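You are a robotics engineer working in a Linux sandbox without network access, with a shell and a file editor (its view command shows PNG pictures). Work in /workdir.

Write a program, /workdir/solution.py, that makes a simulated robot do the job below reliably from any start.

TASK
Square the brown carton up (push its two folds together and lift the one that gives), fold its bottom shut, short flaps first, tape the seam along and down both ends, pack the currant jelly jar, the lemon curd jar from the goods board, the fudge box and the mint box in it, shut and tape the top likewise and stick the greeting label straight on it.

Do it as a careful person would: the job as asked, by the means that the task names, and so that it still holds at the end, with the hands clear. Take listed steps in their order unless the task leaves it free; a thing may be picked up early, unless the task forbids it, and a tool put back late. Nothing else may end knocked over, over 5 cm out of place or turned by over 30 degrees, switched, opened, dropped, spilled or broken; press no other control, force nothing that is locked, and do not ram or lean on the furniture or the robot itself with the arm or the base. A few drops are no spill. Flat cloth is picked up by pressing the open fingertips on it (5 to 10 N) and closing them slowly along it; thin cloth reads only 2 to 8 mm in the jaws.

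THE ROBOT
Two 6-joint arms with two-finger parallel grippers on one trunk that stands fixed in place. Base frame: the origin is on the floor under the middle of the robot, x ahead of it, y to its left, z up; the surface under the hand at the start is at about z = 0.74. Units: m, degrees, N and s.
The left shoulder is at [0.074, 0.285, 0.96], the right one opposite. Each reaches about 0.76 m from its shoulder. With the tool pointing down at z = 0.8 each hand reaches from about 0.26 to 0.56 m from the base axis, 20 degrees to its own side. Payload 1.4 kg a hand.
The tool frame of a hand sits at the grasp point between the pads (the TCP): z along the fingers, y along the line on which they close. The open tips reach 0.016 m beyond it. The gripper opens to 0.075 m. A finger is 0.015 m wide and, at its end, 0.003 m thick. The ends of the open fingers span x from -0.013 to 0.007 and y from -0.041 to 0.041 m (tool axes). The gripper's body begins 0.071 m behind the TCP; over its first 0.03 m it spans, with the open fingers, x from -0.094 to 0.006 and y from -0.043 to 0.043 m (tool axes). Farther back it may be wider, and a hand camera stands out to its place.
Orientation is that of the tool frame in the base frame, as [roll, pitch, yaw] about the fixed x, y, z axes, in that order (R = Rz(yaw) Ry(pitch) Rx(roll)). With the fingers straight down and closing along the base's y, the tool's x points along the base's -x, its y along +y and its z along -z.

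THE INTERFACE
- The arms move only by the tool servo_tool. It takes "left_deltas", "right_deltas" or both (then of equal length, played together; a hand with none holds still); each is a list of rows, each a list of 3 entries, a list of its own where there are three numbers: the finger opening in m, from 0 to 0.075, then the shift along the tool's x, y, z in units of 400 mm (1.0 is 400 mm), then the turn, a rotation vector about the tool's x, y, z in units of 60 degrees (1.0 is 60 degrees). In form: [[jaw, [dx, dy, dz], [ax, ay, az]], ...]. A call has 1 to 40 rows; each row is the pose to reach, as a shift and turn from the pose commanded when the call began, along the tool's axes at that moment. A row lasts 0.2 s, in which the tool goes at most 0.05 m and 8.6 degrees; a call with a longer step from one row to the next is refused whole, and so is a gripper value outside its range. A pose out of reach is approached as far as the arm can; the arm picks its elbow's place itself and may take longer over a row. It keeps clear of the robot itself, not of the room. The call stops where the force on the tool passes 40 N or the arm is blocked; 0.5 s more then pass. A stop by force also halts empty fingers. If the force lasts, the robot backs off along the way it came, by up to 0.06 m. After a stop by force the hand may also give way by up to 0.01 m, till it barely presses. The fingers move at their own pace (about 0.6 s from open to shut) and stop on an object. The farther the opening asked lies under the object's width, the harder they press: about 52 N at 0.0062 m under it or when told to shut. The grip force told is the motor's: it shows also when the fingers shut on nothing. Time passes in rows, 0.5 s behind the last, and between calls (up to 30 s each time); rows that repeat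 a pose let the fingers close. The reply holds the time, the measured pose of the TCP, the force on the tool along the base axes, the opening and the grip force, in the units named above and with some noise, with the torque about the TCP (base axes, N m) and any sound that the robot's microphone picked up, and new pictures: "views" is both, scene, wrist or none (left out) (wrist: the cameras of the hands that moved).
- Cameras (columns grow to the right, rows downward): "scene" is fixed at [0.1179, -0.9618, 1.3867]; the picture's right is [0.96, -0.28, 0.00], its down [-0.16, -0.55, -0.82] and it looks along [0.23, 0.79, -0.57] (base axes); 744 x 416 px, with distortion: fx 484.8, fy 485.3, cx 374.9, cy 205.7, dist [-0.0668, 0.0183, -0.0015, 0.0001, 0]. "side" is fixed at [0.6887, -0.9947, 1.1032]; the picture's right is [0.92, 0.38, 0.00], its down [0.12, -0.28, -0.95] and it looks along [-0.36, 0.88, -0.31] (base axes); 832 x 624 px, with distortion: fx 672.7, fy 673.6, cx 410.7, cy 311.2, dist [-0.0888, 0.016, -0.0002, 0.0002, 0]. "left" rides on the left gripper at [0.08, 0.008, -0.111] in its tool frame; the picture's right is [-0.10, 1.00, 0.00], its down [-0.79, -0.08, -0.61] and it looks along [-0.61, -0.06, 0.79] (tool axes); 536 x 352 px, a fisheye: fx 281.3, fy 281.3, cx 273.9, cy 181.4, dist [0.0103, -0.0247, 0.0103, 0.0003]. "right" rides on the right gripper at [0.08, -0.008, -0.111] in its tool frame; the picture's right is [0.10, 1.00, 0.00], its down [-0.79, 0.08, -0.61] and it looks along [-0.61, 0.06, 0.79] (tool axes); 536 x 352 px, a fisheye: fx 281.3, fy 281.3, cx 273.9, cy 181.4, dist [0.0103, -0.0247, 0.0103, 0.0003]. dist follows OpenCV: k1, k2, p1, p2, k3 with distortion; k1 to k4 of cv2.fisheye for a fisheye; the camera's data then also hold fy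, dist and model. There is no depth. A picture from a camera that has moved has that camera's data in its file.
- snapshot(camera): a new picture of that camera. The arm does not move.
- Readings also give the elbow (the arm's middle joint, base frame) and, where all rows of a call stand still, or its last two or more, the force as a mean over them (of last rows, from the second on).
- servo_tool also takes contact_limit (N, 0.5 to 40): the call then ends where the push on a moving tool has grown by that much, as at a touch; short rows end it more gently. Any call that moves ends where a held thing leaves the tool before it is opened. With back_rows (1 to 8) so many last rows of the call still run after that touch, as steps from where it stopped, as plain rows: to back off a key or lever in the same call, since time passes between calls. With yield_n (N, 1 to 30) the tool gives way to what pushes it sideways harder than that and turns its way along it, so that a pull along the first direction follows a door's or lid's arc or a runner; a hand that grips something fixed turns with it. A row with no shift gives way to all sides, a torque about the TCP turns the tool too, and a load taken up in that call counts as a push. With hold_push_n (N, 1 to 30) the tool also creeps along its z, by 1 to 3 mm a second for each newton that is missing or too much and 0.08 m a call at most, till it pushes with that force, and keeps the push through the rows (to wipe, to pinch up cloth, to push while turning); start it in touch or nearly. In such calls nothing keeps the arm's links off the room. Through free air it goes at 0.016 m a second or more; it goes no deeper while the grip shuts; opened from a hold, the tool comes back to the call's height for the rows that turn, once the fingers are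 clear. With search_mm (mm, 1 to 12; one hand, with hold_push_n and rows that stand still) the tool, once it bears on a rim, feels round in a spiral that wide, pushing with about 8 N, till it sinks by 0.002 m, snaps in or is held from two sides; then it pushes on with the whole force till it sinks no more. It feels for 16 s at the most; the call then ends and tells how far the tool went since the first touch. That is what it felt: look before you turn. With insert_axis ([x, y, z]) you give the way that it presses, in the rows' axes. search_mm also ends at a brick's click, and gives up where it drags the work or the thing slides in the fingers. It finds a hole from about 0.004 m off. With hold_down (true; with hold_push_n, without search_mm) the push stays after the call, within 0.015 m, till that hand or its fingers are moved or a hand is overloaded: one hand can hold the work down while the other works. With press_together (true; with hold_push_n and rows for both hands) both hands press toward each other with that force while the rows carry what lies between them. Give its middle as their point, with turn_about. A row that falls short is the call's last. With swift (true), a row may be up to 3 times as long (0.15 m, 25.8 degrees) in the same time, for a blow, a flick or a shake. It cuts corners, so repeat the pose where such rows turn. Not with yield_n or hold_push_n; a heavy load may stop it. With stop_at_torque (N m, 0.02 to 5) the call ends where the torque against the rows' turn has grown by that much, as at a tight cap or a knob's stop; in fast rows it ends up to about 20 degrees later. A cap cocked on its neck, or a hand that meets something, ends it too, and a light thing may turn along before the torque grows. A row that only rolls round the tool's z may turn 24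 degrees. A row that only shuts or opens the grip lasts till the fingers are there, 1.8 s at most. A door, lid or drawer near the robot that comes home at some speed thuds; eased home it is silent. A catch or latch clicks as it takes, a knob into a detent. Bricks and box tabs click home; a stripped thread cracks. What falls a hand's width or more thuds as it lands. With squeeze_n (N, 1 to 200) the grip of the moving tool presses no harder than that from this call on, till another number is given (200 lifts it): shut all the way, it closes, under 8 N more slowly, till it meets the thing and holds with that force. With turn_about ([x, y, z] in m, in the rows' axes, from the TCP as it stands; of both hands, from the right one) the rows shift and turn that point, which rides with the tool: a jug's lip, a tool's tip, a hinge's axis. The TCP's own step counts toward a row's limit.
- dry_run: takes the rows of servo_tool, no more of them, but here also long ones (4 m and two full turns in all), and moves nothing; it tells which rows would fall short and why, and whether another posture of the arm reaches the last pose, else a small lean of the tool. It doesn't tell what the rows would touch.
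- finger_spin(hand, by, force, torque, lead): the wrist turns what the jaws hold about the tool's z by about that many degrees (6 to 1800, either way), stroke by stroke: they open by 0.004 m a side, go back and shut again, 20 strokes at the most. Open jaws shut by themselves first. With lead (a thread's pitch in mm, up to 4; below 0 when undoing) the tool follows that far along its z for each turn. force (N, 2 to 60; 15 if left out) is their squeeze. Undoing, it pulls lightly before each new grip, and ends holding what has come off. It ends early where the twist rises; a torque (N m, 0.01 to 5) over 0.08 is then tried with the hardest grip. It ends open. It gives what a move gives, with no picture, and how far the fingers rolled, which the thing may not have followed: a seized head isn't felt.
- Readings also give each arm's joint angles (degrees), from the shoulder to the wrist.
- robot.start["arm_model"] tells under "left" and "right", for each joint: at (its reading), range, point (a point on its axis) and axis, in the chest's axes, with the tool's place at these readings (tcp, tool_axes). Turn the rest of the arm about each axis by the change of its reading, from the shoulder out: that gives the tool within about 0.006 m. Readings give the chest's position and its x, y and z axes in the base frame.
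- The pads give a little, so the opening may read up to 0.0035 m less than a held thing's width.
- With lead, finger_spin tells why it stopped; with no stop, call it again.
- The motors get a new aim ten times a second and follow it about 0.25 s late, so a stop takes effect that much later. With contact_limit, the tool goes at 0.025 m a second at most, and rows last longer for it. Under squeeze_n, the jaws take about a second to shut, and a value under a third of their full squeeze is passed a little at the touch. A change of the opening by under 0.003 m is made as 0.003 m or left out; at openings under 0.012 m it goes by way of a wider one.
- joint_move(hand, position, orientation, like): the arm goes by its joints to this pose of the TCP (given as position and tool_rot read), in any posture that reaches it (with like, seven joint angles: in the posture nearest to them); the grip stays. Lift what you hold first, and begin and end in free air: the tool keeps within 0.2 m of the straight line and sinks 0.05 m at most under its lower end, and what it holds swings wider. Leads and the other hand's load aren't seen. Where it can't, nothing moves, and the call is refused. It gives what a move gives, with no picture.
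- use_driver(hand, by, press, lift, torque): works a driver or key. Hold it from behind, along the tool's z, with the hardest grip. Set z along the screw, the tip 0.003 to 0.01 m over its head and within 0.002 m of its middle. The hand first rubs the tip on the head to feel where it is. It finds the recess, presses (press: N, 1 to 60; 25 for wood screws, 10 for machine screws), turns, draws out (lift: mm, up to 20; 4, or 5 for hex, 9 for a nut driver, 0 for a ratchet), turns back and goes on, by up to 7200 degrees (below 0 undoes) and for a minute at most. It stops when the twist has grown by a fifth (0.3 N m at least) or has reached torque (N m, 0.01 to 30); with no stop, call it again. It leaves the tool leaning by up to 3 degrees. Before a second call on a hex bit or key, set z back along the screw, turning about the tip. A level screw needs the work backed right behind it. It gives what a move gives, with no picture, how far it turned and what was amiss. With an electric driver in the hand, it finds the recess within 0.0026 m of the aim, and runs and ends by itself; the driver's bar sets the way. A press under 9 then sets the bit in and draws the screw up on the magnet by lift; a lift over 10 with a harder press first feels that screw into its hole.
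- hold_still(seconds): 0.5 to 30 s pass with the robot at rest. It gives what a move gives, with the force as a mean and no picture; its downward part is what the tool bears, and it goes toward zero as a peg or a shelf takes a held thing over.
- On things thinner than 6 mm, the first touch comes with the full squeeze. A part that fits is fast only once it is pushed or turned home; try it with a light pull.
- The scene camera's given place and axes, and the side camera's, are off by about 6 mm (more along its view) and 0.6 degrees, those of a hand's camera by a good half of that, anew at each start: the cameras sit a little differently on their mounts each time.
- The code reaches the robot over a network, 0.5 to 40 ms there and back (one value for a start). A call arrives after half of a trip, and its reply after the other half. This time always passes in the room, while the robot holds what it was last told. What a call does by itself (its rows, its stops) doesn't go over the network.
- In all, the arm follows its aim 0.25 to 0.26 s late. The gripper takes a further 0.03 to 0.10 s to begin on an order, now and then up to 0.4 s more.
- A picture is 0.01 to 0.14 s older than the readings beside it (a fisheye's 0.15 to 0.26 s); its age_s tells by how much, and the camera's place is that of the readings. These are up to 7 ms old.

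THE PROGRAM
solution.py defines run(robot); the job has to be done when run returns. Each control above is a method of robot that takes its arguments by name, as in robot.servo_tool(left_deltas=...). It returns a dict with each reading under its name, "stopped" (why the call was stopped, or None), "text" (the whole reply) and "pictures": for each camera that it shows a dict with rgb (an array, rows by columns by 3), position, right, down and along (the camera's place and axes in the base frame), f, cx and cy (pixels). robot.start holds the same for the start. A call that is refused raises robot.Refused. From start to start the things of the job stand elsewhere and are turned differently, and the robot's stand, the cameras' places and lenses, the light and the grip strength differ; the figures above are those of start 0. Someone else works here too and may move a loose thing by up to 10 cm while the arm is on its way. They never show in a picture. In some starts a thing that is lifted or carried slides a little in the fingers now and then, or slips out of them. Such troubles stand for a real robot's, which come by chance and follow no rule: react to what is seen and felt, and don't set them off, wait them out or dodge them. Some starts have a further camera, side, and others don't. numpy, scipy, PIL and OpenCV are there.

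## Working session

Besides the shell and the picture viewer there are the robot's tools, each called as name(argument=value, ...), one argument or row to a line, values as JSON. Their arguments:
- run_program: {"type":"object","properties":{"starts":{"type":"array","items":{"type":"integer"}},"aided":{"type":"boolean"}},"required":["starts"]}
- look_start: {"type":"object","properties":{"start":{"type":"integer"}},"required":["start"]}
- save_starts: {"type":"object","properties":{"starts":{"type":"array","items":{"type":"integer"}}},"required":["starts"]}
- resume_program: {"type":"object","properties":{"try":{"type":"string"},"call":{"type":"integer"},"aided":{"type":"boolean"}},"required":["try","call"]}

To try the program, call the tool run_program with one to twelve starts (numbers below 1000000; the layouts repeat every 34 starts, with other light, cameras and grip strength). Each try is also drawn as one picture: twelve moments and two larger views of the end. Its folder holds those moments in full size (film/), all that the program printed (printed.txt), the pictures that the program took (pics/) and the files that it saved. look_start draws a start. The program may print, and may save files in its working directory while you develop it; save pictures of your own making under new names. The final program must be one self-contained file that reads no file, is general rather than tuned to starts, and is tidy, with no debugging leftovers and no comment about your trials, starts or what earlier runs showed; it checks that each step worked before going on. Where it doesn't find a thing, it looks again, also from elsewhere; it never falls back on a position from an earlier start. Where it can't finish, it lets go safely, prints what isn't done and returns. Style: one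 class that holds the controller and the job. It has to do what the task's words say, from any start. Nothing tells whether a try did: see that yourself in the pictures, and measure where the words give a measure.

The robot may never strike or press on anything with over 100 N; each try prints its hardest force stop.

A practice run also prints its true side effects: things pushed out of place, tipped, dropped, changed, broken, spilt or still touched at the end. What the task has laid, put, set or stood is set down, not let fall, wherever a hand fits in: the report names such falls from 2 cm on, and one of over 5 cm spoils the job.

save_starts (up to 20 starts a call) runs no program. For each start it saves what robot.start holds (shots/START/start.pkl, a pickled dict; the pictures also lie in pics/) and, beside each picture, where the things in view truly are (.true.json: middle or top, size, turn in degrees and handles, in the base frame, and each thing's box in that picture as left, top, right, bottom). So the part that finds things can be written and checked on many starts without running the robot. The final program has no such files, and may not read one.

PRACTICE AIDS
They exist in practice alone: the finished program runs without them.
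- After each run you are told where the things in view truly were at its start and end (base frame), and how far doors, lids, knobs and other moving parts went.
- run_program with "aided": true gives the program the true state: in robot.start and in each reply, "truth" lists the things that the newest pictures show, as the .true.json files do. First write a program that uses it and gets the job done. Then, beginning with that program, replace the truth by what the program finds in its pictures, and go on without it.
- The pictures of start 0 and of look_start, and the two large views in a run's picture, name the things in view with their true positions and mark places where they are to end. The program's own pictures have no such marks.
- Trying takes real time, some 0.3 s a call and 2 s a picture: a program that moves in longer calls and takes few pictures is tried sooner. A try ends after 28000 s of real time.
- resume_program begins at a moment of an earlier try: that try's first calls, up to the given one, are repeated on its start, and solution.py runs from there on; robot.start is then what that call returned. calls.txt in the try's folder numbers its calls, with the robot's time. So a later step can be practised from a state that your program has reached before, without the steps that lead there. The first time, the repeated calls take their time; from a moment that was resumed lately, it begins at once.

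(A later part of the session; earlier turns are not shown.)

run_program(
  starts=[34,36,39,42],
  aided=true,
)

```text
start 34: the program ran to its end; ended at 1584 s after 652 calls; force stops 0; side effects: none; picture: runs/081_start34/film.png
truly, at the start (base frame, m): brown carton middle [0.391, -0.289, 0.742], turned -108.0 degrees; currant jelly jar middle [0.303, 0.062, 0.784], turned -64.0 degrees; brown carton inside top [0.348, -0.275, 0.818], turned -108.0 degrees; lemon curd jar middle [0.342, -0.019, 0.784], turned -64.0 degrees; fudge box middle [0.217, 0.021, 0.769], turned -64.0 degrees; mint box middle [0.257, -0.06, 0.769], turned -64.0 degrees; greeting label middle [0.549, 0.003, 0.815], turned -98.0 degrees; brown carton left bottom flap middle [0.319, -0.234, 0.748], turned to 0.0 degrees (shut 90.0, open 0.0); brown carton front bottom flap middle [0.306, -0.262, 0.742], turned to 0.0 degrees (shut 90.0, open 0.0); brown carton left wall middle [0.4, -0.261, 0.748], turned to 2.0 degrees (shut 90.0, open 0.0); goods board middle [0.28, 0.001, 0.744], turned -64.0 degrees; brown carton back bottom flap middle [0.26, -0.404, 0.751], turned to 0.0 degrees (shut 90.0, open 0.0); brown carton back wall middle [0.344, -0.432, 0.751], turned to 178.0 degrees (shut 90.0, open 0.0); brown carton left top flap middle [0.481, -0.287, 0.748], turned to 0.0 degrees (shut 90.0, open 0.0); brown carton right bottom flap middle [0.254, -0.434, 0.744], turned to -0.0 degrees (shut 90.0, open 0.0); brown carton front top flap middle [0.475, -0.317, 0.742], turned to 0.0 degrees (shut 90.0, open 0.0)
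truly, at the end (base frame, m): brown carton middle [0.331, -0.267, 0.792], turned 130.0 degrees; currant jelly jar middle [0.435, -0.27, 0.783], turned -25.0 degrees; brown carton inside top [0.389, -0.217, 0.748], turned 130.0 degrees; lemon curd jar middle [0.36, -0.245, 0.781], turned -113.0 degrees; fudge box middle [0.377, -0.135, 0.768], turned -140.0 degrees; mint box middle [0.33, -0.186, 0.768], turned -141.0 degrees; greeting label middle [0.372, -0.228, 0.845], turned -140.0 degrees; red tape gun middle [0.373, -0.633, 0.769], turned 17.0 degrees; brown carton left top flap middle [0.433, -0.269, 0.839], turned to 89.8 degrees (shut 90.0, open 0.0); brown carton front top flap middle [0.36, -0.242, 0.843], turned to 90.1 degrees (shut 90.0, open 0.0); brown carton left wall middle [0.458, -0.298, 0.792], turned to 89.2 degrees (shut 90.0, open 0.0); brown carton left bottom flap middle [0.433, -0.269, 0.745], turned to 89.7 degrees (shut 90.0, open 0.0); brown carton back top flap middle [0.417, -0.19, 0.843], turned to 90.1 degrees (shut 90.0, open 0.0); brown carton front bottom flap middle [0.36, -0.242, 0.742], turned to 90.0 degrees (shut 90.0, open 0.0); brown carton back wall middle [0.447, -0.166, 0.792], turned to 90.8 degrees (shut 90.0, open 0.0); brown carton back bottom flap middle [0.417, -0.19, 0.742], turned to 90.0 degrees (shut 90.0, open 0.0)
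truly, parts that move: brown carton left bottom flap turns from 90 (shut) to 0 (open) degrees: 0 at the start, -5.2 to 129.5 on the way, 89.7 at the end; brown carton front bottom flap turns from 90 (shut) to 0 (open) degrees: 0 at the start, -6.4 to 90.3 on the way, 90 at the end; brown carton left wall turns from 90 (shut) to 0 (open) degrees: 2 at the start, 2 to 135 on the way, 89.2 at the end; brown carton back bottom flap turns from 90 (shut) to 0 (open) degrees: 0 at the start, -1.5 to 90.3 on the way, 90 at the end; brown carton back wall turns from 90 (shut) to 0 (open) degrees: 178 at the start, 45 to 178 on the way, 90.8 at the end; brown carton left top flap turns from 90 (shut) to 0 (open) degrees: 0 at the start, 0 to 106.6 on the way, 89.8 at the end; brown carton right bottom flap turns from 90 (shut) to 0 (open) degrees: -0 at the start, -0.1 to 131.1 on the way, 89.7 at the end; brown carton front top flap turns from 90 (shut) to 0 (open) degrees: 0 at the start, -1.1 to 90.3 on the way, 90.1 at the end
[29] 37s flat [370 -361 746] -108 err [2 -0 -0] [-0 0 -0] shear 88/88 fit 0.00 
[41] 91s drag(2) [404 -341 746] -113 err [2 -0 -0] [-0 0 -0] shear 88/88 fit 0.59 
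[52] 116s drag(2) [406 -305 746] -112 err [2 -0 -0] [-0 -0 0] shear 88/88 fit 0.56 
[81] 170s pin_and_swing(2) [430 -254 817] -113 err [2 -1 0] [-0 0 0] shear 13/14 fit 0.54 
[95] 217s carry(2) [380 -241 867] 131 err [3 0 1] [0 -0 -1] shear 9/9 fit 0.74 
[215] 534s TROUBLE taping its bottom Unfinished('the tape on the bottom is not whole') ['<lambda>:2184', 'tape:1906', 'lay_tape:1889']
[232] 573s recover(2) [389 -235 867] 129 err [3 0 1] [0 -0 -0] shear 2/2 fit 0.55 bl90/90 br90/90 bf90/90 bb90/90
[274] 683s tape(2) [392 -234 867] 130 err [4 1 1] [0 -0 0] shear 2/2 fit 0.62 bl90/90 br90/90 bf90/90 bb90/90
[286] 710s shove(2) [395 -234 867] 119 err [4 1 1] [0 -0 0] shear 2/2 fit 0.57 bl90/90 br90/90 bf90/90 bb90/90
[302] 746s turn_over(2) [429 -217 818] 119 err [3 1 -0] [0 -0 -0] shear 2/2 fit 0.65 
[318] 784s turn_over(2) [455 -205 793] 116 err [3 0 0] [-0 -0 -0] shear 2/2 fit 0.56 
[332] 820s shove(2) [392 -236 793] 112 err [3 1 0] [-0 0 0] shear 2/2 fit 0.56 
[353] 874s found currant jelly jar [417 -303] err [3 -0] 0
[361] 887s confirm lemon curd jar 1 fit 0.30 NO err[14 -12] 0
[363] 889s found lemon curd jar [333 -2] err [2 3] 0
[379] 925s found lemon curd jar [355 -257] err [1 3] 0
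[403] 977s found fudge box [402 -155] err [2 2] 0
[425] 1025s found mint box [345 -190] err [1 0] 0
[503] 1251s shove(2) [391 -215 793] 130 err [2 2 0] [-0 0 -0] shear 2/1 fit 0.69 tl84/87 tr84/87 tf45/44 tb41/40
[549] 1358s TROUBLE taping its top Unfinished('the tape on the top is not whole') ['<lambda>:2188', 'tape:1906', 'lay_tape:1889']
[565] 1393s recover(2) [391 -215 793] 130 err [3 2 1] [0 -0 0] shear 2/1 fit 0.58 tl90/90 tr90/90 tf90/90 tb90/90
[607] 1500s tape(2) [391 -215 793] 130 err [2 2 1] [0 -0 -0] shear 2/1 fit 0.50 tl90/90 tr90/90 tf90/90 tb90/90
[650] 1580s found tape gun [409 -614] err [6 2] 0

start 36: the program ran to its end; ended at 824 s after 341 calls; force stops 0; side effects: none; picture: runs/081_start36/film.png
truly, at the start (base frame, m): brown carton middle [0.469, -0.221, 0.742], turned -98.0 degrees; currant jelly jar middle [0.504, 0.144, 0.784], turned -90.0 degrees; brown carton inside top [0.425, -0.214, 0.818], turned -98.0 degrees; lemon curd jar middle [0.503, 0.054, 0.784], turned -90.0 degrees; fudge box middle [0.409, 0.144, 0.769], turned -90.0 degrees; mint box middle [0.408, 0.054, 0.769], turned -90.0 degrees; greeting label middle [0.635, 0.065, 0.815], turned -111.0 degrees; brown carton left bottom flap middle [0.389, -0.178, 0.748], turned to 0.0 degrees (shut 90.0, open 0.0); brown carton front bottom flap middle [0.381, -0.207, 0.742], turned to 0.0 degrees (shut 90.0, open 0.0); brown carton left wall middle [0.473, -0.191, 0.748], turned to 2.0 degrees (shut 90.0, open 0.0); brown carton back bottom flap middle [0.359, -0.356, 0.751], turned to 0.0 degrees (shut 90.0, open 0.0); brown carton right bottom flap middle [0.358, -0.386, 0.744], turned to -0.0 degrees (shut 90.0, open 0.0); brown carton left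 top flap middle [0.557, -0.203, 0.748], turned to 0.0 degrees (shut 90.0, open 0.0); brown carton back wall middle [0.447, -0.369, 0.751], turned to 178.0 degrees (shut 90.0, open 0.0); brown carton front top flap middle [0.557, -0.234, 0.742], turned to 0.0 degrees (shut 90.0, open 0.0); goods board middle [0.456, 0.099, 0.744], turned -90.0 degrees
truly, at the end (base frame, m): brown carton middle [0.504, -0.147, 0.866], turned 130.0 degrees; currant jelly jar middle [0.504, 0.144, 0.784], turned -90.0 degrees; brown carton inside top [0.446, -0.196, 0.911], turned 130.0 degrees; lemon curd jar middle [0.503, 0.054, 0.784], turned -90.0 degrees; fudge box middle [0.409, 0.144, 0.769], turned -90.0 degrees; mint box middle [0.408, 0.054, 0.769], turned -90.0 degrees; greeting label middle [0.635, 0.065, 0.815], turned -111.0 degrees; brown carton back bottom flap middle [0.409, -0.226, 0.941], turned to 51.9 degrees (shut 90.0, open 0.0); brown carton left bottom flap middle [0.49, -0.248, 0.915], turned to 87.6 degrees (shut 90.0, open 0.0); brown carton back wall middle [0.386, -0.245, 0.866], turned to 90.7 degrees (shut 90.0, open 0.0); brown carton front bottom flap middle [0.481, -0.166, 0.941], turned to 51.9 degrees (shut 90.0, open 0.0); brown carton right bottom flap middle [0.4, -0.144, 0.915], turned to 87.6 degrees (shut 90.0, open 0.0); brown carton left wall middle [0.514, -0.278, 0.866], turned to 89.3 degrees (shut 90.0, open 0.0); brown carton right wall middle [0.376, -0.114, 0.866], turned to 89.3 degrees (shut 90.0, open 0.0); brown carton back top flap middle [0.386, -0.245, 0.778], turned to 0.7 degrees (shut 90.0, open 0.0); brown carton left top flap middle [0.514, -0.278, 0.781], turned to 0.0 degrees (shut 90.0, open 0.0)
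truly, parts that move: brown carton left bottom flap turns from 90 (shut) to 0 (open) degrees: 0 at the start, -4.3 to 129.9 on the way, 87.6 at the end; brown carton front bottom flap turns from 90 (shut) to 0 (open) degrees: 0 at the start, -11.7 to 90.2 on the way, 51.9 at the end; brown carton left wall turns from 90 (shut) to 0 (open) degrees: 2 at the start, 2 to 133.6 on the way, 89.3 at the end; brown carton back bottom flap turns from 90 (shut) to 0 (open) degrees: 0 at the start, -1.4 to 90.2 on the way, 51.9 at the end; brown carton right bottom flap turns from 90 (shut) to 0 (open) degrees: -0 at the start, -1.7 to 134.2 on the way, 87.6 at the end; brown carton left top flap turns from 90 (shut) to 0 (open) degrees: 0 at the start, 0 to 0 on the way, 0 at the end; brown carton back wall turns from 90 (shut) to 0 (open) degrees: 178 at the start, 46.4 to 178 on the way, 90.7 at the end; brown carton front top flap turns from 90 (shut) to 0 (open) degrees: 0 at the start, 0 to 1.6 on the way, 0.9 at the end
[29] 37s flat [453 -291 746] -98 err [-4 4 -0] [-0 0 0] shear 88/88 fit 0.00 
[50] 100s pin_and_swing(2) [466 -271 746] -106 err [-5 4 -0] [-0 -0 0] shear 88/88 fit 0.56 
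[80] 159s pin_and_swing(2) [482 -221 815] -106 err [-5 4 -0] [-0 0 1] shear 17/17 fit 0.56 
[95] 208s carry(2) [446 -186 867] 134 err [-4 5 1] [0 -0 -0] shear 12/12 fit 0.81 
[184] 456s TROUBLE taping its bottom Unfinished('the tape gun has slipped out of the right hand') ['<lambda>:2184', 'tape:1905', 'tack:1839', 'go:609', 'sweep:598', 'play:66', 'play:491', 'send:517', 'lose:533']
[194] 476s recover(2) [469 -146 867] 118 err [-6 5 1] [0 -0 -0] shear 0/1 fit 0.55 bl8/88 br24/88 bf49/50 bb52/50
[206] 517s shove(2) [449 -179 867] 126 err [-6 4 1] [0 -0 0] shear 0/1 fit 0.48 bl8/88 br24/88 bf49/50 bb52/50
[239] 590s shove(2) [442 -193 867] 130 err [-5 3 1] [0 -0 0] shear 0/1 fit 0.60 bl89/88 br87/88 bf49/50 bb52/50
[243] 603s confirm tape gun 1 fit 0.32 NO err[26 66] 7
[245] 606s confirm tape gun 1 fit 0.07 NO err[26 66] 7
[247] 609s confirm tape gun 2 fit 0.09 NO err[26 66] 7
[247] 609s found tape gun [398 -574] err [-4 7] 1
[260] 636s TROUBLE taping its bottom Unfinished('the tape gun has slipped out of the right hand') ['<lambda>:2184', 'tape:1905', 'tack:1839', 'go:609', 'sweep:598', 'play:66', 'play:491', 'send:517', 'lose:533']
[270] 654s recover(2) [483 -128 867] 104 err [-4 5 1] [0 -0 0] shear 2/1 fit 0.71 bl84/88 br-2/88 bf70/52 bb55/52
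[284] 694s shove(2) [466 -153 867] 114 err [-6 5 1] [0 -0 -0] shear 2/1 fit 0.57 bl84/88 br-2/88 bf70/52 bb55/52
[307] 743s shove(2) [451 -181 867] 125 err [-5 4 1] [-0 0 -0] shear 0/1 fit 0.58 bl84/88 br13/88 bf70/52 bb55/52
[340] 818s shove(2) [440 -193 867] 131 err [-5 3 1] [0 -0 0] shear 0/1 fit 0.52 bl84/88 br88/88 bf70/52 bb55/52
[341] 824s TROUBLE taping its bottom Unfinished("a place is out of the right arm's reach") ['<lambda>:2184', 'tape:1901', 'move_gun:1773', 'take_gun:1750', 'reach_for:1174', 'go:605']
[341] 824s FAILED taping its bottom Unfinished('given up') []

start 39: the program ran to its end; ended at 823 s after 353 calls; force stops 1, the hardest at 40 N; side effects: visit gun is still touched; picture: runs/081_start39/film.png
truly, at the start (base frame, m): brown carton middle [0.472, -0.186, 0.742], turned -101.0 degrees; currant jelly jar middle [0.401, 0.062, 0.784], turned 115.0 degrees; brown carton inside top [0.429, -0.177, 0.818], turned -101.0 degrees; lemon curd jar middle [0.363, 0.144, 0.784], turned 115.0 degrees; fudge box middle [0.487, 0.102, 0.769], turned 115.0 degrees; mint box middle [0.449, 0.184, 0.769], turned 115.0 degrees; greeting label middle [0.596, 0.1, 0.815], turned -92.0 degrees; brown carton left bottom flap middle [0.395, -0.14, 0.748], turned to 0.0 degrees (shut 90.0, open 0.0); brown carton front bottom flap middle [0.385, -0.169, 0.742], turned to 0.0 degrees (shut 90.0, open 0.0); brown carton back bottom flap middle [0.356, -0.316, 0.751], turned to 0.0 degrees (shut 90.0, open 0.0); brown carton left wall middle [0.478, -0.157, 0.748], turned to 2.0 degrees (shut 90.0, open 0.0); brown carton right bottom flap middle [0.353, -0.346, 0.744], turned to -0.0 degrees (shut 90.0, open 0.0); brown carton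 back wall middle [0.443, -0.333, 0.751], turned to 178.0 degrees (shut 90.0, open 0.0); brown carton right wall middle [0.437, -0.363, 0.744], turned to 2.0 degrees (shut 90.0, open 0.0); brown carton left top flap middle [0.562, -0.174, 0.748], turned to 0.0 degrees (shut 90.0, open 0.0); brown carton front top flap middle [0.559, -0.204, 0.742], turned to 0.0 degrees (shut 90.0, open 0.0)
truly, at the end (base frame, m): brown carton middle [0.505, -0.104, 0.866], turned 130.0 degrees; currant jelly jar middle [0.401, 0.062, 0.784], turned 115.0 degrees; brown carton inside top [0.446, -0.154, 0.911], turned 130.0 degrees; lemon curd jar middle [0.363, 0.144, 0.784], turned 115.0 degrees; fudge box middle [0.487, 0.102, 0.769], turned 115.0 degrees; mint box middle [0.449, 0.184, 0.769], turned 115.0 degrees; greeting label middle [0.596, 0.1, 0.815], turned -92.0 degrees; brown carton right bottom flap middle [0.4, -0.101, 0.913], turned to 90.0 degrees (shut 90.0, open 0.0); red tape gun middle [0.327, -0.006, 1.108], turned -49.0 degrees; brown carton front bottom flap middle [0.476, -0.129, 0.917], turned to 90.3 degrees (shut 90.0, open 0.0); brown carton right wall middle [0.376, -0.072, 0.866], turned to 88.8 degrees (shut 90.0, open 0.0); brown carton back bottom flap middle [0.415, -0.177, 0.917], turned to 89.5 degrees (shut 90.0, open 0.0); brown carton left bottom flap middle [0.49, -0.205, 0.913], turned to 90.0 degrees (shut 90.0, open 0.0); brown carton right top flap middle [0.376, -0.072, 0.781], turned to -0.0 degrees (shut 90.0, open 0.0); brown carton back wall middle [0.386, -0.202, 0.866], turned to 91.2 degrees (shut 90.0, open 0.0); brown carton front top flap middle [0.505, -0.104, 0.778], turned to -1.0 degrees (shut 90.0, open 0.0)
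truly, parts that move: brown carton left bottom flap turns from 90 (shut) to 0 (open) degrees: 0 at the start, -5.3 to 128.4 on the way, 90 at the end; brown carton front bottom flap turns from 90 (shut) to 0 (open) degrees: 0 at the start, -12.8 to 90.3 on the way, 90.3 at the end; brown carton back bottom flap turns from 90 (shut) to 0 (open) degrees: 0 at the start, -1 to 90.3 on the way, 89.5 at the end; brown carton left wall turns from 90 (shut) to 0 (open) degrees: 2 at the start, 2 to 134.1 on the way, 88.8 at the end; brown carton right bottom flap turns from 90 (shut) to 0 (open) degrees: -0 at the start, -1.5 to 130.9 on the way, 90 at the end; brown carton back wall turns from 90 (shut) to 0 (open) degrees: 178 at the start, 45.9 to 178 on the way, 91.2 at the end; brown carton right wall turns from 90 (shut) to 0 (open) degrees: 2 at the start, 2 to 134.1 on the way, 88.8 at the end; brown carton left top flap turns from 90 (shut) to 0 (open) degrees: 0 at the start, 0 to 0 on the way, 0 at the end
[29] 36s flat [458 -257 746] -101 err [0 3 -0] [-0 0 0] shear 88/88 fit 0.00 
[50] 98s pin_and_swing(2) [472 -238 746] -108 err [-0 4 -0] [-0 0 0] shear 88/88 fit 0.63 
[79] 142s pin_and_swing(2) [491 -190 815] -109 err [-1 3 -0] [0 -0 0] shear 17/17 fit 0.61 
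[93] 179s carry(2) [448 -155 867] 133 err [-1 3 1] [0 -0 -1] shear 12/12 fit 0.81 
[104] 204s crease:1630 r[476 -221 909] e[0 -0 0] o1/0 r0 w28.8 STOP None
[110] 229s fold(2) [384 -177 867] 162 err [-3 1 -3] [-0 2 -2] shear 15/16 fit 0.48 bl14/14
[123] 258s carry(2) [429 -172 867] 140 err [-1 3 1] [-0 0 -1] shear 17/18 fit 0.77 bl14/14
[248] 581s TROUBLE taping its bottom Unfinished('the tape on the bottom is not whole') ['<lambda>:2184', 'tape:1906', 'lay_tape:1889']
[264] 617s recover(2) [447 -150 867] 130 err [0 3 1] [0 -0 0] shear 2/1 fit 0.70 bl90/90 br90/90 bf90/90 bb90/90
[300] 700s TROUBLE taping its bottom Unfinished('the tape on the bottom is not whole') ['<lambda>:2184', 'tape:1906', 'lay_tape:1889']
[317] 740s recover(2) [445 -150 867] 130 err [0 2 1] [0 -0 0] shear 2/1 fit 0.68 bl90/90 br90/90 bf90/90 bb90/90
[353] 823s TROUBLE taping its bottom Unfinished('the tape on the bottom is not whole') ['<lambda>:2184', 'tape:1906', 'lay_tape:1889']
[353] 823s FAILED taping its bottom Unfinished('given up') []

start 42: the program ran to its end; ended at 897 s after 369 calls; force stops 0; side effects: visit gun is still touched; picture: runs/081_start42/film.png
truly, at the start (base frame, m): brown carton middle [0.501, -0.069, 0.742], turned -99.0 degrees; currant jelly jar middle [0.341, 0.224, 0.784], turned 7.0 degrees; brown carton inside top [0.457, -0.062, 0.818], turned -99.0 degrees; lemon curd jar middle [0.431, 0.235, 0.784], turned 7.0 degrees; fudge box middle [0.354, 0.129, 0.769], turned 7.0 degrees; mint box middle [0.443, 0.141, 0.769], turned 7.0 degrees; greeting label middle [0.684, 0.122, 0.815], turned -78.0 degrees; brown carton front bottom flap middle [0.413, -0.055, 0.742], turned to 0.1 degrees (shut 90.0, open 0.0); brown carton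 left bottom flap middle [0.422, -0.026, 0.748], turned to 0.0 degrees (shut 90.0, open 0.0); goods board middle [0.392, 0.183, 0.744], turned 7.0 degrees; brown carton back bottom flap middle [0.389, -0.203, 0.751], turned to 0.0 degrees (shut 90.0, open 0.0); brown carton right bottom flap middle [0.388, -0.233, 0.744], turned to -0.0 degrees (shut 90.0, open 0.0); brown carton left wall middle [0.506, -0.04, 0.748], turned to 2.0 degrees (shut 90.0, open 0.0); brown carton back wall middle [0.477, -0.217, 0.751], turned to 178.0 degrees (shut 90.0, open 0.0); brown carton right wall middle [0.472, -0.247, 0.744], turned to 2.0 degrees (shut 90.0, open 0.0); brown carton left top flap middle [0.59, -0.053, 0.748], turned to 0.0 degrees (shut 90.0, open 0.0)
truly, at the end (base frame, m): brown carton middle [0.507, -0.092, 0.866], turned 133.0 degrees; currant jelly jar middle [0.341, 0.224, 0.784], turned 7.0 degrees; brown carton inside top [0.451, -0.144, 0.911], turned 133.0 degrees; lemon curd jar middle [0.431, 0.235, 0.784], turned 7.0 degrees; fudge box middle [0.354, 0.129, 0.769], turned 7.0 degrees; mint box middle [0.443, 0.141, 0.769], turned 7.0 degrees; greeting label middle [0.684, 0.122, 0.815], turned -78.0 degrees; red tape gun middle [0.634, -0.424, 1.226], turned 20.0 degrees; goods board middle [0.392, 0.183, 0.744], turned 7.0 degrees; brown carton left bottom flap middle [0.496, -0.193, 0.913], turned to 89.9 degrees (shut 90.0, open 0.0); brown carton left wall middle [0.521, -0.222, 0.866], turned to 88.3 degrees (shut 90.0, open 0.0)
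truly, parts that move: brown carton front bottom flap turns from 90 (shut) to 0 (open) degrees: 0.1 at the start, -8.7 to 90.3 on the way, 90.3 at the end; brown carton left bottom flap turns from 90 (shut) to 0 (open) degrees: 0 at the start, -5.4 to 129.8 on the way, 89.9 at the end; brown carton back bottom flap turns from 90 (shut) to 0 (open) degrees: 0 at the start, -1.3 to 90.3 on the way, 89.7 at the end; brown carton right bottom flap turns from 90 (shut) to 0 (open) degrees: -0 at the start, -0.1 to 131 on the way, 89.9 at the end; brown carton left wall turns from 90 (shut) to 0 (open) degrees: 2 at the start, 2 to 135 on the way, 88.3 at the end; brown carton back wall turns from 90 (shut) to 0 (open) degrees: 178 at the start, 45 to 178 on the way, 91.7 at the end; brown carton right wall turns from 90 (shut) to 0 (open) degrees: 2 at the start, 2 to 135 on the way, 88.3 at the end; brown carton left top flap turns from 90 (shut) to 0 (open) degrees: 0 at the start, 0 to 0 on the way, 0 at the end
[29] 37s flat [483 -141 746] -99 err [-6 2 -0] [-0 0 0] shear 88/88 fit 0.00 
[40] 82s drag(2) [482 -139 746] -89 err [-7 -1 -0] [-0 0 0] shear 88/88 fit 0.48 
[71] 137s pin_and_swing(2) [487 -82 816] -90 err [-6 -0 -1] [0 0 0] shear 15/14 fit 0.57 
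[86] 192s carry(2) [451 -130 867] 133 err [-8 1 1] [0 -0 0] shear 10/11 fit 0.80 
[178] 458s shove(2) [443 -142 867] 130 err [-7 1 1] [0 -0 -0] shear 2/2 fit 0.49 bl84/88 br84/88 bf45/40 bb43/44
[241] 597s TROUBLE taping its bottom Unfinished('the tape on the bottom is not whole') ['<lambda>:2184', 'tape:1906', 'lay_tape:1889']
[258] 636s recover(2) [448 -142 867] 133 err [-5 1 1] [0 -0 0] shear 2/2 fit 0.76 bl90/90 br90/90 bf90/90 bb90/90
[298] 727s TROUBLE taping its bottom Unfinished('the tape on the bottom is not whole') ['<lambda>:2184', 'tape:1906', 'lay_tape:1889']
[315] 766s recover(2) [451 -142 867] 135 err [-6 1 1] [0 -0 0] shear 2/2 fit 0.71 bl90/90 br90/90 bf90/90 bb90/90
[329] 792s shove(2) [438 -142 867] 130 err [-7 1 1] [0 -0 -0] shear 2/2 fit 0.43 bl90/90 br90/90 bf90/90 bb90/90
[369] 896s put_down:1764 r[767 -371 1252] e[-0 0 4] o57/13 r1 w21.7 STOP None
[369] 896s TROUBLE taping its bottom Unfinished('the right arm was stopped on its way') ['<lambda>:2184', 'tape:1908', 'put_down:1764', 'go:610']
[369] 896s FAILED taping its bottom Unfinished('given up') []
```

```bash
cd /workdir; grep -v '^\[[0-9]*\] [0-9]*s \(lookout\|rest\)' runs/081_start34/log.txt | awk -F'[][]' '$2>=170 && $2<=275' | cut -c1-170
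```

```text
[170] 434s grasp:1516 r[243 -658 755] e[-0 0 0] o6/1 r0 w49.9 
[171] 436s grasp:1518 r[243 -658 755] e[0 -0 0] o6/1 r0 w21.9 
[172] 437s take_gun:1755 r[243 -658 794] e[0 0 -1] o26/4 r0 w21.9 
[173] 442s tack:1830 l[342 -177 997] e[-1 0 -3] o4/0 r0 w74.7 
[176] 448s tack:1832 l[343 -178 946] e[-0 -1 7] o59/10 r1 w75.0 
[177] 450s tack:1834 l[344 -179 927] e[1 -2 5] o84/14 r1 w26.5 
[178] 457s tack:1839 r[441 -309 946] e[-3 2 -2] o37/10 r1 w21.9 
[180] 460s tack:1840 r[443 -310 933] e[-0 1 0] o34/9 r0 w21.9 
   [181] None ['heard: rip']
[181] 462s tack:1840 l[344 -180 927] e[1 -2 5] o84/14 r1 w26.5 r[441 -309 930] e[-3 2 -3] o3/0 r1 w21.9 rip 
[182] 463s tack:1841 l[344 -180 927] e[1 -3 5] o84/15 r1 w26.5 r[441 -308 930] e[-3 3 -3] o19/5 r1 w21.9 
   [183] None ['heard: rip, rip, rip']
[183] 468s tack:1842 r[382 -231 930] e[-4 2 -3] o24/5 r1 w21.9 rip rip rip 
[184] 469s tack:1843 l[345 -181 927] e[1 -4 5] o84/15 r1 w26.5 r[381 -233 929] e[-4 1 -3] o40/9 r1 w21.9 
   [185] None ['heard: snap']
[185] 471s tack:1844 r[447 -314 1024] e[2 -1 1] o32/8 r0 w21.9 snap 
[186] 473s tack:1845 l[343 -178 927] e[-0 -1 -5] o12/1 r0 w26.5 
[187] 474s tack:1846 l[343 -177 977] e[-0 -0 -3] o11/1 r0 w26.5 
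[188] 476s lay_tape:1858 r[465 -340 871] e[-2 2 -2] o35/9 r1 w21.9 
[189] 479s lay_tape:1859 l[377 -138 939] e[-1 2 -0] o6/1 r0 w0.0 
[190] 480s lay_tape:1860 l[378 -139 922] e[0 1 2] o8/1 r0 w0.0 
[191] 482s lay_tape:1861 l[376 -140 922] e[-1 -1 2] o61/9 r0 w0.0 
[193] 485s lay_tape:1862 r[461 -330 877] e[3 0 3] o32/8 r1 w21.9 
   [194] None ['heard: rip']
[194] 487s lay_tape:1862 l[376 -140 923] e[-2 -1 3] o58/9 r1 w0.0 r[457 -328 873] e[-1 2 -0] o38/11 r1 w21.9 rip 
   [195] None ['heard: rip']
[195] 489s lay_tape:1865 r[455 -329 905] e[-3 2 -3] o40/10 r1 w21.9 rip 
[196] 490s lay_tape:1865 r[455 -329 909] e[-4 1 -4] o41/10 r1 w21.9 
[197] 491s lay_tape:1865 r[455 -329 914] e[-4 2 -3] o40/10 r1 w21.9 
[198] 493s lay_tape:1867 l[376 -140 922] e[-2 -1 3] o61/10 r1 w0.0 r[456 -327 920] e[-3 4 3] o36/9 r0 w21.9 
[199] 495s lay_tape:1868 r[447 -310 947] e[4 1 2] o30/8 r0 w21.9 
[201] 498s lay_tape:1869 r[444 -309 933] e[1 1 1] o33/9 r0 w21.9 
   [202] None ['heard: rip']
[202] 500s lay_tape:1869 l[376 -140 922] e[-1 -1 2] o61/10 r1 w0.0 r[442 -309 930] e[-1 1 -3] o4/0 r1 w21.9 rip 
[203] 502s lay_tape:1870 l[376 -141 922] e[-1 -1 2] o60/10 r1 w0.0 r[442 -307 930] e[-1 3 -3] o20/5 r1 w21.9 
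   [204] None ['heard: rip, rip, rip, rip']
   [205] None ['heard: rip, rip, rip, rip, rip']
[205] 515s lay_tape:1871 r[327 -157 928] e[0 -1 -5] o10/4 r1 w21.9 rip rip rip rip rip rip rip rip rip 
[206] 517s lay_tape:1872 l[376 -140 922] e[-2 -1 2] o61/10 r1 w0.0 r[328 -156 930] e[1 -1 -2] o23/4 r1 w21.9 
[207] 519s lay_tape:1873 r[306 -127 909] e[1 -1 1] o12/2 r0 w21.9 
[208] 520s lay_tape:1874 r[313 -134 911] e[1 1 2] o15/2 r1 w21.9 
   [209] None ['heard: rip']
[209] 522s lay_tape:1874 l[375 -140 922] e[-2 -1 2] o64/11 r0 w0.0 r[315 -133 912] e[3 2 4] o34/13 r1 w21.9 rip 
   [210] None ['heard: rip, rip']
[210] 525s lay_tape:1877 r[313 -135 877] e[3 -2 3] o32/13 r1 w21.9 rip rip 
   [211] None ['heard: snap, rip, snap']
[211] 527s lay_tape:1881 r[313 -139 877] e[3 -6 3] o32/10 r2 w21.9 snap rip snap 
[212] 529s lay_tape:1884 l[376 -141 922] e[-1 -2 2] o61/10 r1 w0.0 r[311 -131 877] e[1 1 3] o23/4 r1 w21.9 
[213] 531s lay_tape:1885 r[296 -110 960] e[1 3 -0] o23/4 r0 w21.9 
[214] 533s lay_tape:1886 l[377 -141 922] e[-1 -1 2] o7/1 r1 w0.0 
[215] 534s lay_tape:1887 l[376 -139 942] e[-1 1 -2] o1/1 r1 w0.0 
[215] 534s TROUBLE taping its bottom Unfinished('the tape on the bottom is not whole') ['<lambda>:2184', 'tape:1906', 'lay_tape:1889']
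[215] 534s real 857 cpu 91 CK trouble215
[216] 535s let_go:2203 r[296 -110 960] e[1 3 0] o23/4 r0 w21.9 
[217] 536s let_go:2204 r[296 -110 960] e[1 3 0] o23/4 r0 w21.9 
[218] 537s leave:1526 l[376 -139 943] e[-1 0 -2] o1/1 r1 w0.0 
[219] 538s leave:1527 l[385 -116 956] e[-0 1 -6] o9/1 r1 w0.0 
[221] 551s put_down:1764 r[438 -646 803] e[2 -1 4] o16/4 r1 w21.9 
[223] 554s put_down:1766 r[438 -647 777] e[2 -1 6] o11/4 r1 w21.9 
[224] 556s put_down:1768 r[439 -647 776] e[4 -1 7] o16/3 r1 w21.9 
[225] 557s leave:1526 r[243 -657 754] e[0 1 0] o5/1 r0 w46.7 
[226] 558s leave:1527 r[231 -659 811] e[0 2 -2] o8/1 r1 w46.7 
[232] 573s recover(2) [389 -235 867] 129 err [3 0 1] [0 -0 -0] shear 2/2 fit 0.55 bl90/90 br90/90 bf90/90 bb90/90
[234] 586s reach_for:1174 r[231 -661 813] e[-1 -0 -0] o4/1 r0 w49.9 
[235] 586s confirm tape gun 1 fit 1.06 moved[2 0] err[4 2] 0
[236] 588s grasp:1516 r[244 -657 755] e[-1 0 1] o6/1 r0 w49.9 
[237] 590s grasp:1518 r[245 -656 754] e[-0 2 -1] o4/1 r0 w21.9 
[238] 592s take_gun:1755 r[246 -657 793] e[1 0 -1] o27/5 r0 w21.9 
[239] 599s lay_tape:1858 r[473 -340 874] e[-2 1 0] o33/9 r1 w21.9 
[240] 603s lay_tape:1859 l[376 -141 941] e[-1 1 1] o3/1 r0 w0.0 
[241] 604s lay_tape:1860 l[376 -142 921] e[-1 -1 1] o5/1 r0 w0.0 
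[242] 605s lay_tape:1861 l[374 -144 922] e[-3 -2 2] o59/9 r1 w0.0 
[243] 607s lay_tape:1862 r[466 -328 875] e[1 2 1] o32/9 r0 w21.9 
   [244] None ['heard: rip']
[244] 608s lay_tape:1862 l[375 -143 922] e[-2 -1 3] o57/8 r1 w0.0 r[463 -327 873] e[-2 3 -1] o38/11 r1 w21.9 rip 
   [245] None ['heard: rip, rip']
[245] 611s lay_tape:1865 r[459 -327 904] e[-7 3 -5] o41/10 r2 w21.9 rip rip 
[246] 612s lay_tape:1867 l[375 -143 922] e[-2 -2 2] o59/10 r1 w0.0 r[464 -328 910] e[-1 1 1] o37/9 r0 w21.9 
[247] 615s lay_tape:1868 r[450 -308 947] e[2 -0 2] o30/8 r0 w21.9 
[248] 616s lay_tape:1869 r[448 -306 933] e[-0 2 0] o34/9 r0 w21.9 
   [249] None ['heard: rip']
[249] 618s lay_tape:1869 l[375 -144 922] e[-2 -2 2] o59/10 r1 w0.0 r[446 -306 930] e[-2 2 -3] o4/0 r1 w21.9 rip 
[250] 619s lay_tape:1870 l[375 -144 922] e[-3 -2 2] o59/9 r1 w0.0 r[446 -305 931] e[-2 3 -2] o20/5 r1 w21.9 
   [251] None ['heard: rip, rip, rip, rip']
   [252] None ['heard: rip, rip, rip, rip, rip']
[252] 633s lay_tape:1871 r[325 -157 929] e[-0 -0 -4] o10/4 r1 w21.9 rip rip rip rip rip rip rip rip rip 
[253] 634s lay_tape:1872 l[374 -144 922] e[-3 -2 2] o59/10 r1 w0.0 r[327 -157 931] e[1 0 -2] o23/4 r1 w21.9 
[254] 637s lay_tape:1873 r[304 -126 909] e[1 3 -0] o13/2 r1 w21.9 
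[256] 640s lay_tape:1874 r[311 -135 911] e[0 3 2] o14/2 r1 w21.9 
   [257] None ['heard: rip']
[257] 642s lay_tape:1874 l[375 -143 921] e[-3 -1 1] o62/11 r1 w0.0 r[312 -134 911] e[2 4 2] o35/14 r1 w21.9 rip 
   [258] None ['heard: rip, rip']
[258] 644s lay_tape:1877 r[310 -136 877] e[3 -2 3] o31/13 r1 w21.9 rip rip 
   [259] None ['heard: snap']
[259] 647s lay_tape:1881 r[310 -141 878] e[4 -7 4] o32/10 r2 w21.9 snap 
[260] 648s lay_tape:1884 l[375 -144 922] e[-2 -2 2] o59/10 r1 w0.0 r[307 -133 876] e[1 1 2] o24/4 r1 w21.9 
[261] 651s lay_tape:1885 r[293 -111 960] e[2 4 0] o23/3 r1 w21.9 
[262] 652s lay_tape:1886 l[376 -143 921] e[-2 -2 1] o5/1 r1 w0.0 
[263] 653s lay_tape:1887 l[374 -142 945] e[-3 -0 -0] o2/1 r1 w0.0 
[266] 668s put_down:1764 r[438 -648 800] e[1 -2 1] o17/4 r1 w21.9 
[267] 670s put_down:1766 r[439 -648 774] e[1 -2 3] o15/4 r1 w21.9 
[268] 671s put_down:1768 r[438 -646 769] e[1 -0 -0] o11/2 r0 w21.9 
[269] 672s leave:1526 r[246 -657 753] e[0 1 -2] o3/1 r0 w49.9 
[270] 673s leave:1527 r[233 -658 811] e[0 2 -2] o8/1 r1 w49.9 
[274] 683s tape(2) [392 -234 867] 130 err [4 1 1] [0 -0 0] shear 2/2 fit 0.62 bl90/90 br90/90 bf90/90 bb90/90
[274] 683s real 1091 cpu 102 CK s4
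[275] 688s pinch:1943 l[466 -169 846] e[-0 1 -1] o4/0 r0 w0.0 
```

View /workdir/runs/081_start34/film.png

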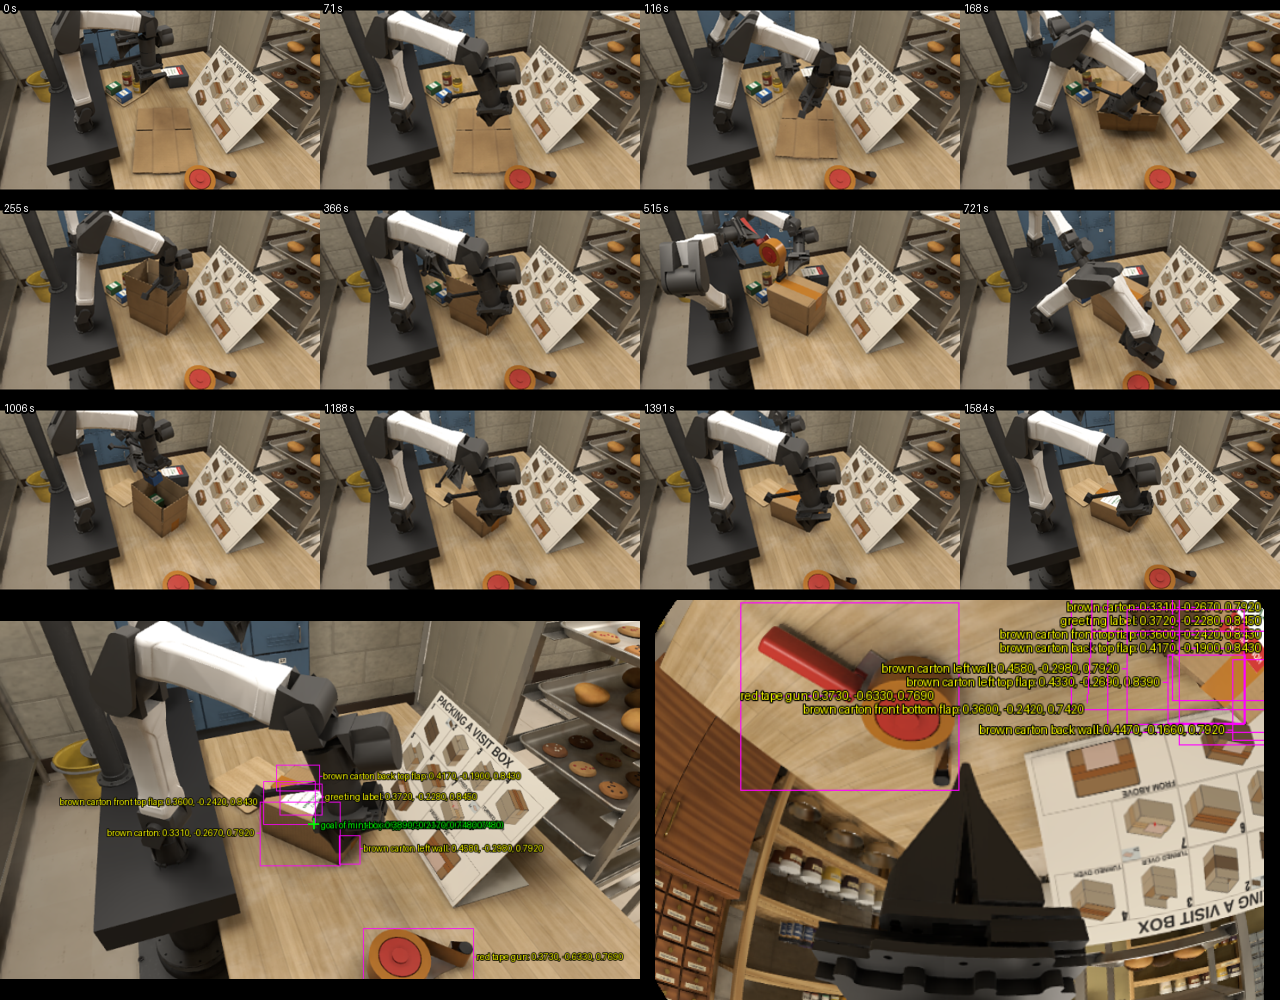

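```bash
cd /workdir; for s in 34 39 42; do echo == $s; grep -E 'lay_tape:18(62|65|69|71|74|77|81)|TROUBLE' runs/081_start$s/log.txt | sed -e 's/ l\[[^r]*r[0-9]* w0.0//' -e 's/ w21.[0-9]//' -e 's/lay_tape://' | grep -v '^\[[0-9]*\] [0-9]*s 18\(69\)' | tail -n +$([ $s = 34 ] && echo 20 || echo 1) | cut -c1-120; done
```

```text
== 34
[527] 1310s 1862 r[471 -307 800] e[2 1 0] o34/8 r0 
[528] 1312s 1862 r[468 -305 800] e[-1 3 1] o36/11 r1 rip 
[529] 1314s 1865 r[468 -305 832] e[-2 3 -2] o36/11 r1 rip 
[530] 1315s 1865 r[468 -305 836] e[-2 3 -2] o37/10 r1 
[531] 1316s 1865 r[468 -305 839] e[-2 3 -3] o37/10 r1 
[538] 1338s 1871 r[328 -141 856] e[-1 -0 -2] o8/4 r0 rip rip rip rip rip rip rip rip rip 
[541] 1343s 1874 r[314 -118 836] e[1 4 1] o15/2 r1 
[542] 1345s 1874 r[316 -117 837] e[3 5 3] o35/13 r1 rip 
[543] 1348s 1877 r[313 -120 801] e[3 -2 1] o35/13 r1 rip 
[544] 1349s 1877 r[313 -120 796] e[3 -2 2] o35/13 r1 
[545] 1351s 1881 r[311 -121 800] e[2 -3 -0] o34/12 r1 snap 
[549] 1358s TROUBLE taping its top Unfinished('the tape on the top is not whole') ['<lambda>:2188', 'tape:1906', '1889']
[577] 1427s 1862 r[470 -307 800] e[-0 1 1] o34/9 r0 
[578] 1429s 1862 r[469 -305 800] e[-1 2 1] o36/11 r0 rip 
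[579] 1431s 1865 r[469 -305 833] e[-2 2 -2] o36/11 r1 rip rip 
[587] 1455s 1871 r[327 -139 855] e[-2 2 -4] o8/3 r1 rip rip rip rip rip rip rip rip rip 
[590] 1460s 1874 r[314 -120 836] e[1 3 2] o15/2 r1 
[591] 1462s 1874 r[316 -120 838] e[3 3 3] o34/13 r1 rip 
[592] 1464s 1877 r[314 -122 802] e[3 -2 2] o34/13 r1 rip rip 
[593] 1467s 1881 r[313 -122 802] e[2 -2 2] o34/11 r1 snap 
== 39
[223] 528s 1862 r[518 -246 874] e[1 -1 -0] o46/9 r0 
[224] 530s 1862 r[517 -242 874] e[-1 4 0] o39/10 r1 rip 
[225] 532s 1865 r[503 -242 896] e[-15 3 -13] o48/10 r3 rip 
[226] 533s 1865 r[504 -242 901] e[-14 3 -12] o48/10 r3 
[227] 534s 1865 r[503 -242 901] e[-14 4 -15] o51/10 r3 
[236] 559s 1871 r[374 -63 928] e[-3 4 -5] o9/3 r1 snap rip rip rip rip rip rip rip 
[240] 566s 1874 r[362 -45 909] e[0 3 1] o23/3 r1 
[241] 568s 1874 r[366 -60 912] e[5 -12 3] o32/9 r2 rip 
[242] 570s 1877 r[369 -59 879] e[1 -4 5] o33/11 r1 rip 
[243] 572s 1877 r[369 -59 873] e[1 -4 4] o34/11 r1 rip 
[244] 574s 1881 r[368 -60 873] e[1 -5 -1] o42/10 r2 snap 
[248] 581s TROUBLE taping its bottom Unfinished('the tape on the bottom is not whole') ['<lambda>:2184', 'tape:1906', '1
[276] 649s 1862 r[527 -242 875] e[1 0 1] o44/9 r0 
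[277] 650s 1862 r[525 -238 874] e[-1 5 1] o39/9 r1 rip 
[278] 653s 1865 r[512 -239 897] e[-14 3 -12] o48/9 r3 rip 
[279] 654s 1865 r[513 -238 905] e[-13 4 -8] o45/9 r3 
[280] 655s 1865 r[513 -238 905] e[-13 4 -11] o48/9 r3 
[289] 680s 1871 r[376 -64 927] e[-3 5 -6] o9/3 r1 snap rip rip rip rip rip rip rip rip 
[292] 685s 1874 r[364 -48 910] e[0 2 1] o23/3 r1 
[293] 687s 1874 r[364 -49 911] e[1 2 2] o37/12 r1 rip 
[294] 690s 1877 r[365 -60 881] e[4 -13 7] o26/10 r3 rip 
[295] 691s 1877 r[365 -61 877] e[4 -13 8] o26/10 r3 
[296] 693s 1881 r[365 -62 875] e[5 -15 2] o35/8 r3 rip snap 
[300] 700s TROUBLE taping its bottom Unfinished('the tape on the bottom is not whole') ['<lambda>:2184', 'tape:1906', '1
[329] 773s 1862 r[524 -244 874] e[1 -0 0] o45/9 r0 
[330] 774s 1862 r[521 -239 873] e[-3 5 -1] o39/9 r1 rip 
[331] 777s 1865 r[510 -240 897] e[-14 4 -12] o48/9 r3 rip 
[332] 778s 1865 r[510 -240 901] e[-14 4 -11] o48/9 r3 
[333] 779s 1865 r[510 -240 905] e[-14 4 -12] o48/9 r3 
[342] 804s 1871 r[376 -65 928] e[-2 4 -5] o10/3 r1 snap rip rip rip rip rip rip rip 
[345] 809s 1874 r[363 -48 911] e[1 2 2] o22/3 r1 
[346] 811s 1874 r[366 -60 916] e[4 -10 7] o32/9 r2 rip 
[347] 813s 1877 r[369 -58 881] e[2 -3 7] o33/11 r1 rip 
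[348] 814s 1877 r[369 -58 876] e[3 -2 7] o33/11 r1 rip 
[349] 817s 1881 r[366 -61 873] e[0 -5 -1] o40/10 r1 snap 
[353] 823s TROUBLE taping its bottom Unfinished('the tape on the bottom is not whole') ['<lambda>:2184', 'tape:1906', '1
== 42
[215] 542s 1862 r[524 -234 878] e[3 0 5] o40/9 r0 
[216] 543s 1862 r[518 -230 874] e[-4 5 0] o37/9 r1 rip 
[217] 546s 1865 r[506 -230 896] e[-15 4 -13] o47/9 r3 rip 
[218] 547s 1865 r[506 -230 899] e[-16 5 -13] o48/9 r3 
[219] 548s 1865 r[505 -230 904] e[-16 4 -13] o47/9 r3 
[229] 575s 1871 r[370 -58 928] e[-3 2 -5] o10/3 r1 snap rip rip rip rip rip rip rip 
[233] 582s 1874 r[357 -40 909] e[-0 1 1] o24/4 r0 
[234] 584s 1874 r[361 -57 911] e[4 -17 2] o32/9 r3 rip 
[235] 587s 1877 r[364 -56 879] e[-1 -6 5] o35/11 r1 rip 
[236] 588s 1877 r[365 -55 873] e[0 -5 4] o36/11 r2 rip 
[237] 591s 1881 r[365 -56 872] e[1 -7 -1] o42/10 r2 snap 
[241] 597s TROUBLE taping its bottom Unfinished('the tape on the bottom is not whole') ['<lambda>:2184', 'tape:1906', '1
[272] 671s 1862 r[533 -232 878] e[2 -2 4] o42/9 r0 
[273] 672s 1862 r[528 -226 875] e[-4 4 1] o38/9 r1 rip 
[274] 675s 1865 r[519 -228 899] e[-13 3 -9] o46/9 r3 rip 
[275] 676s 1865 r[518 -228 903] e[-13 3 -10] o47/9 r3 rip 
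[285] 703s 1871 r[374 -67 930] e[-3 -1 -3] o12/3 r1 snap rip rip rip rip rip rip rip rip 
[290] 712s 1874 r[360 -46 911] e[0 1 2] o25/4 r1 
[291] 714s 1874 r[363 -57 912] e[3 -10 3] o32/10 r2 rip 
[292] 716s 1877 r[365 -57 879] e[1 -5 5] o33/11 r1 rip 
[293] 718s 1877 r[366 -57 874] e[2 -5 6] o33/11 r1 rip 
[294] 720s 1881 r[365 -58 874] e[2 -7 1] o42/9 r2 snap 
[298] 727s TROUBLE taping its bottom Unfinished('the tape on the bottom is not whole') ['<lambda>:2184', 'tape:1906', '1
[342] 831s 1862 r[518 -235 876] e[2 0 2] o43/9 r0 
[343] 832s 1862 r[515 -230 875] e[-2 5 2] o36/9 r1 rip 
[344] 835s 1865 r[505 -232 899] e[-12 3 -10] o46/9 r3 rip rip 
[353] 861s 1871 r[368 -60 928] e[-3 3 -4] o8/3 r1 rip rip rip rip rip rip rip rip rip 
[357] 868s 1874 r[356 -45 912] e[1 -1 3] o22/3 r1 
[358] 870s 1874 r[355 -46 910] e[-0 -2 2] o39/12 r1 rip 
[359] 872s 1877 r[355 -47 878] e[1 -4 4] o33/12 r1 rip 
[360] 873s 1877 r[356 -47 872] e[2 -4 3] o33/12 r1 rip 
[361] 876s 1881 r[356 -60 874] e[2 -17 0] o36/9 r3 snap 
[369] 896s TROUBLE taping its bottom Unfinished('the right arm was stopped on its way') ['<lambda>:2184', 'tape:1908', '
```

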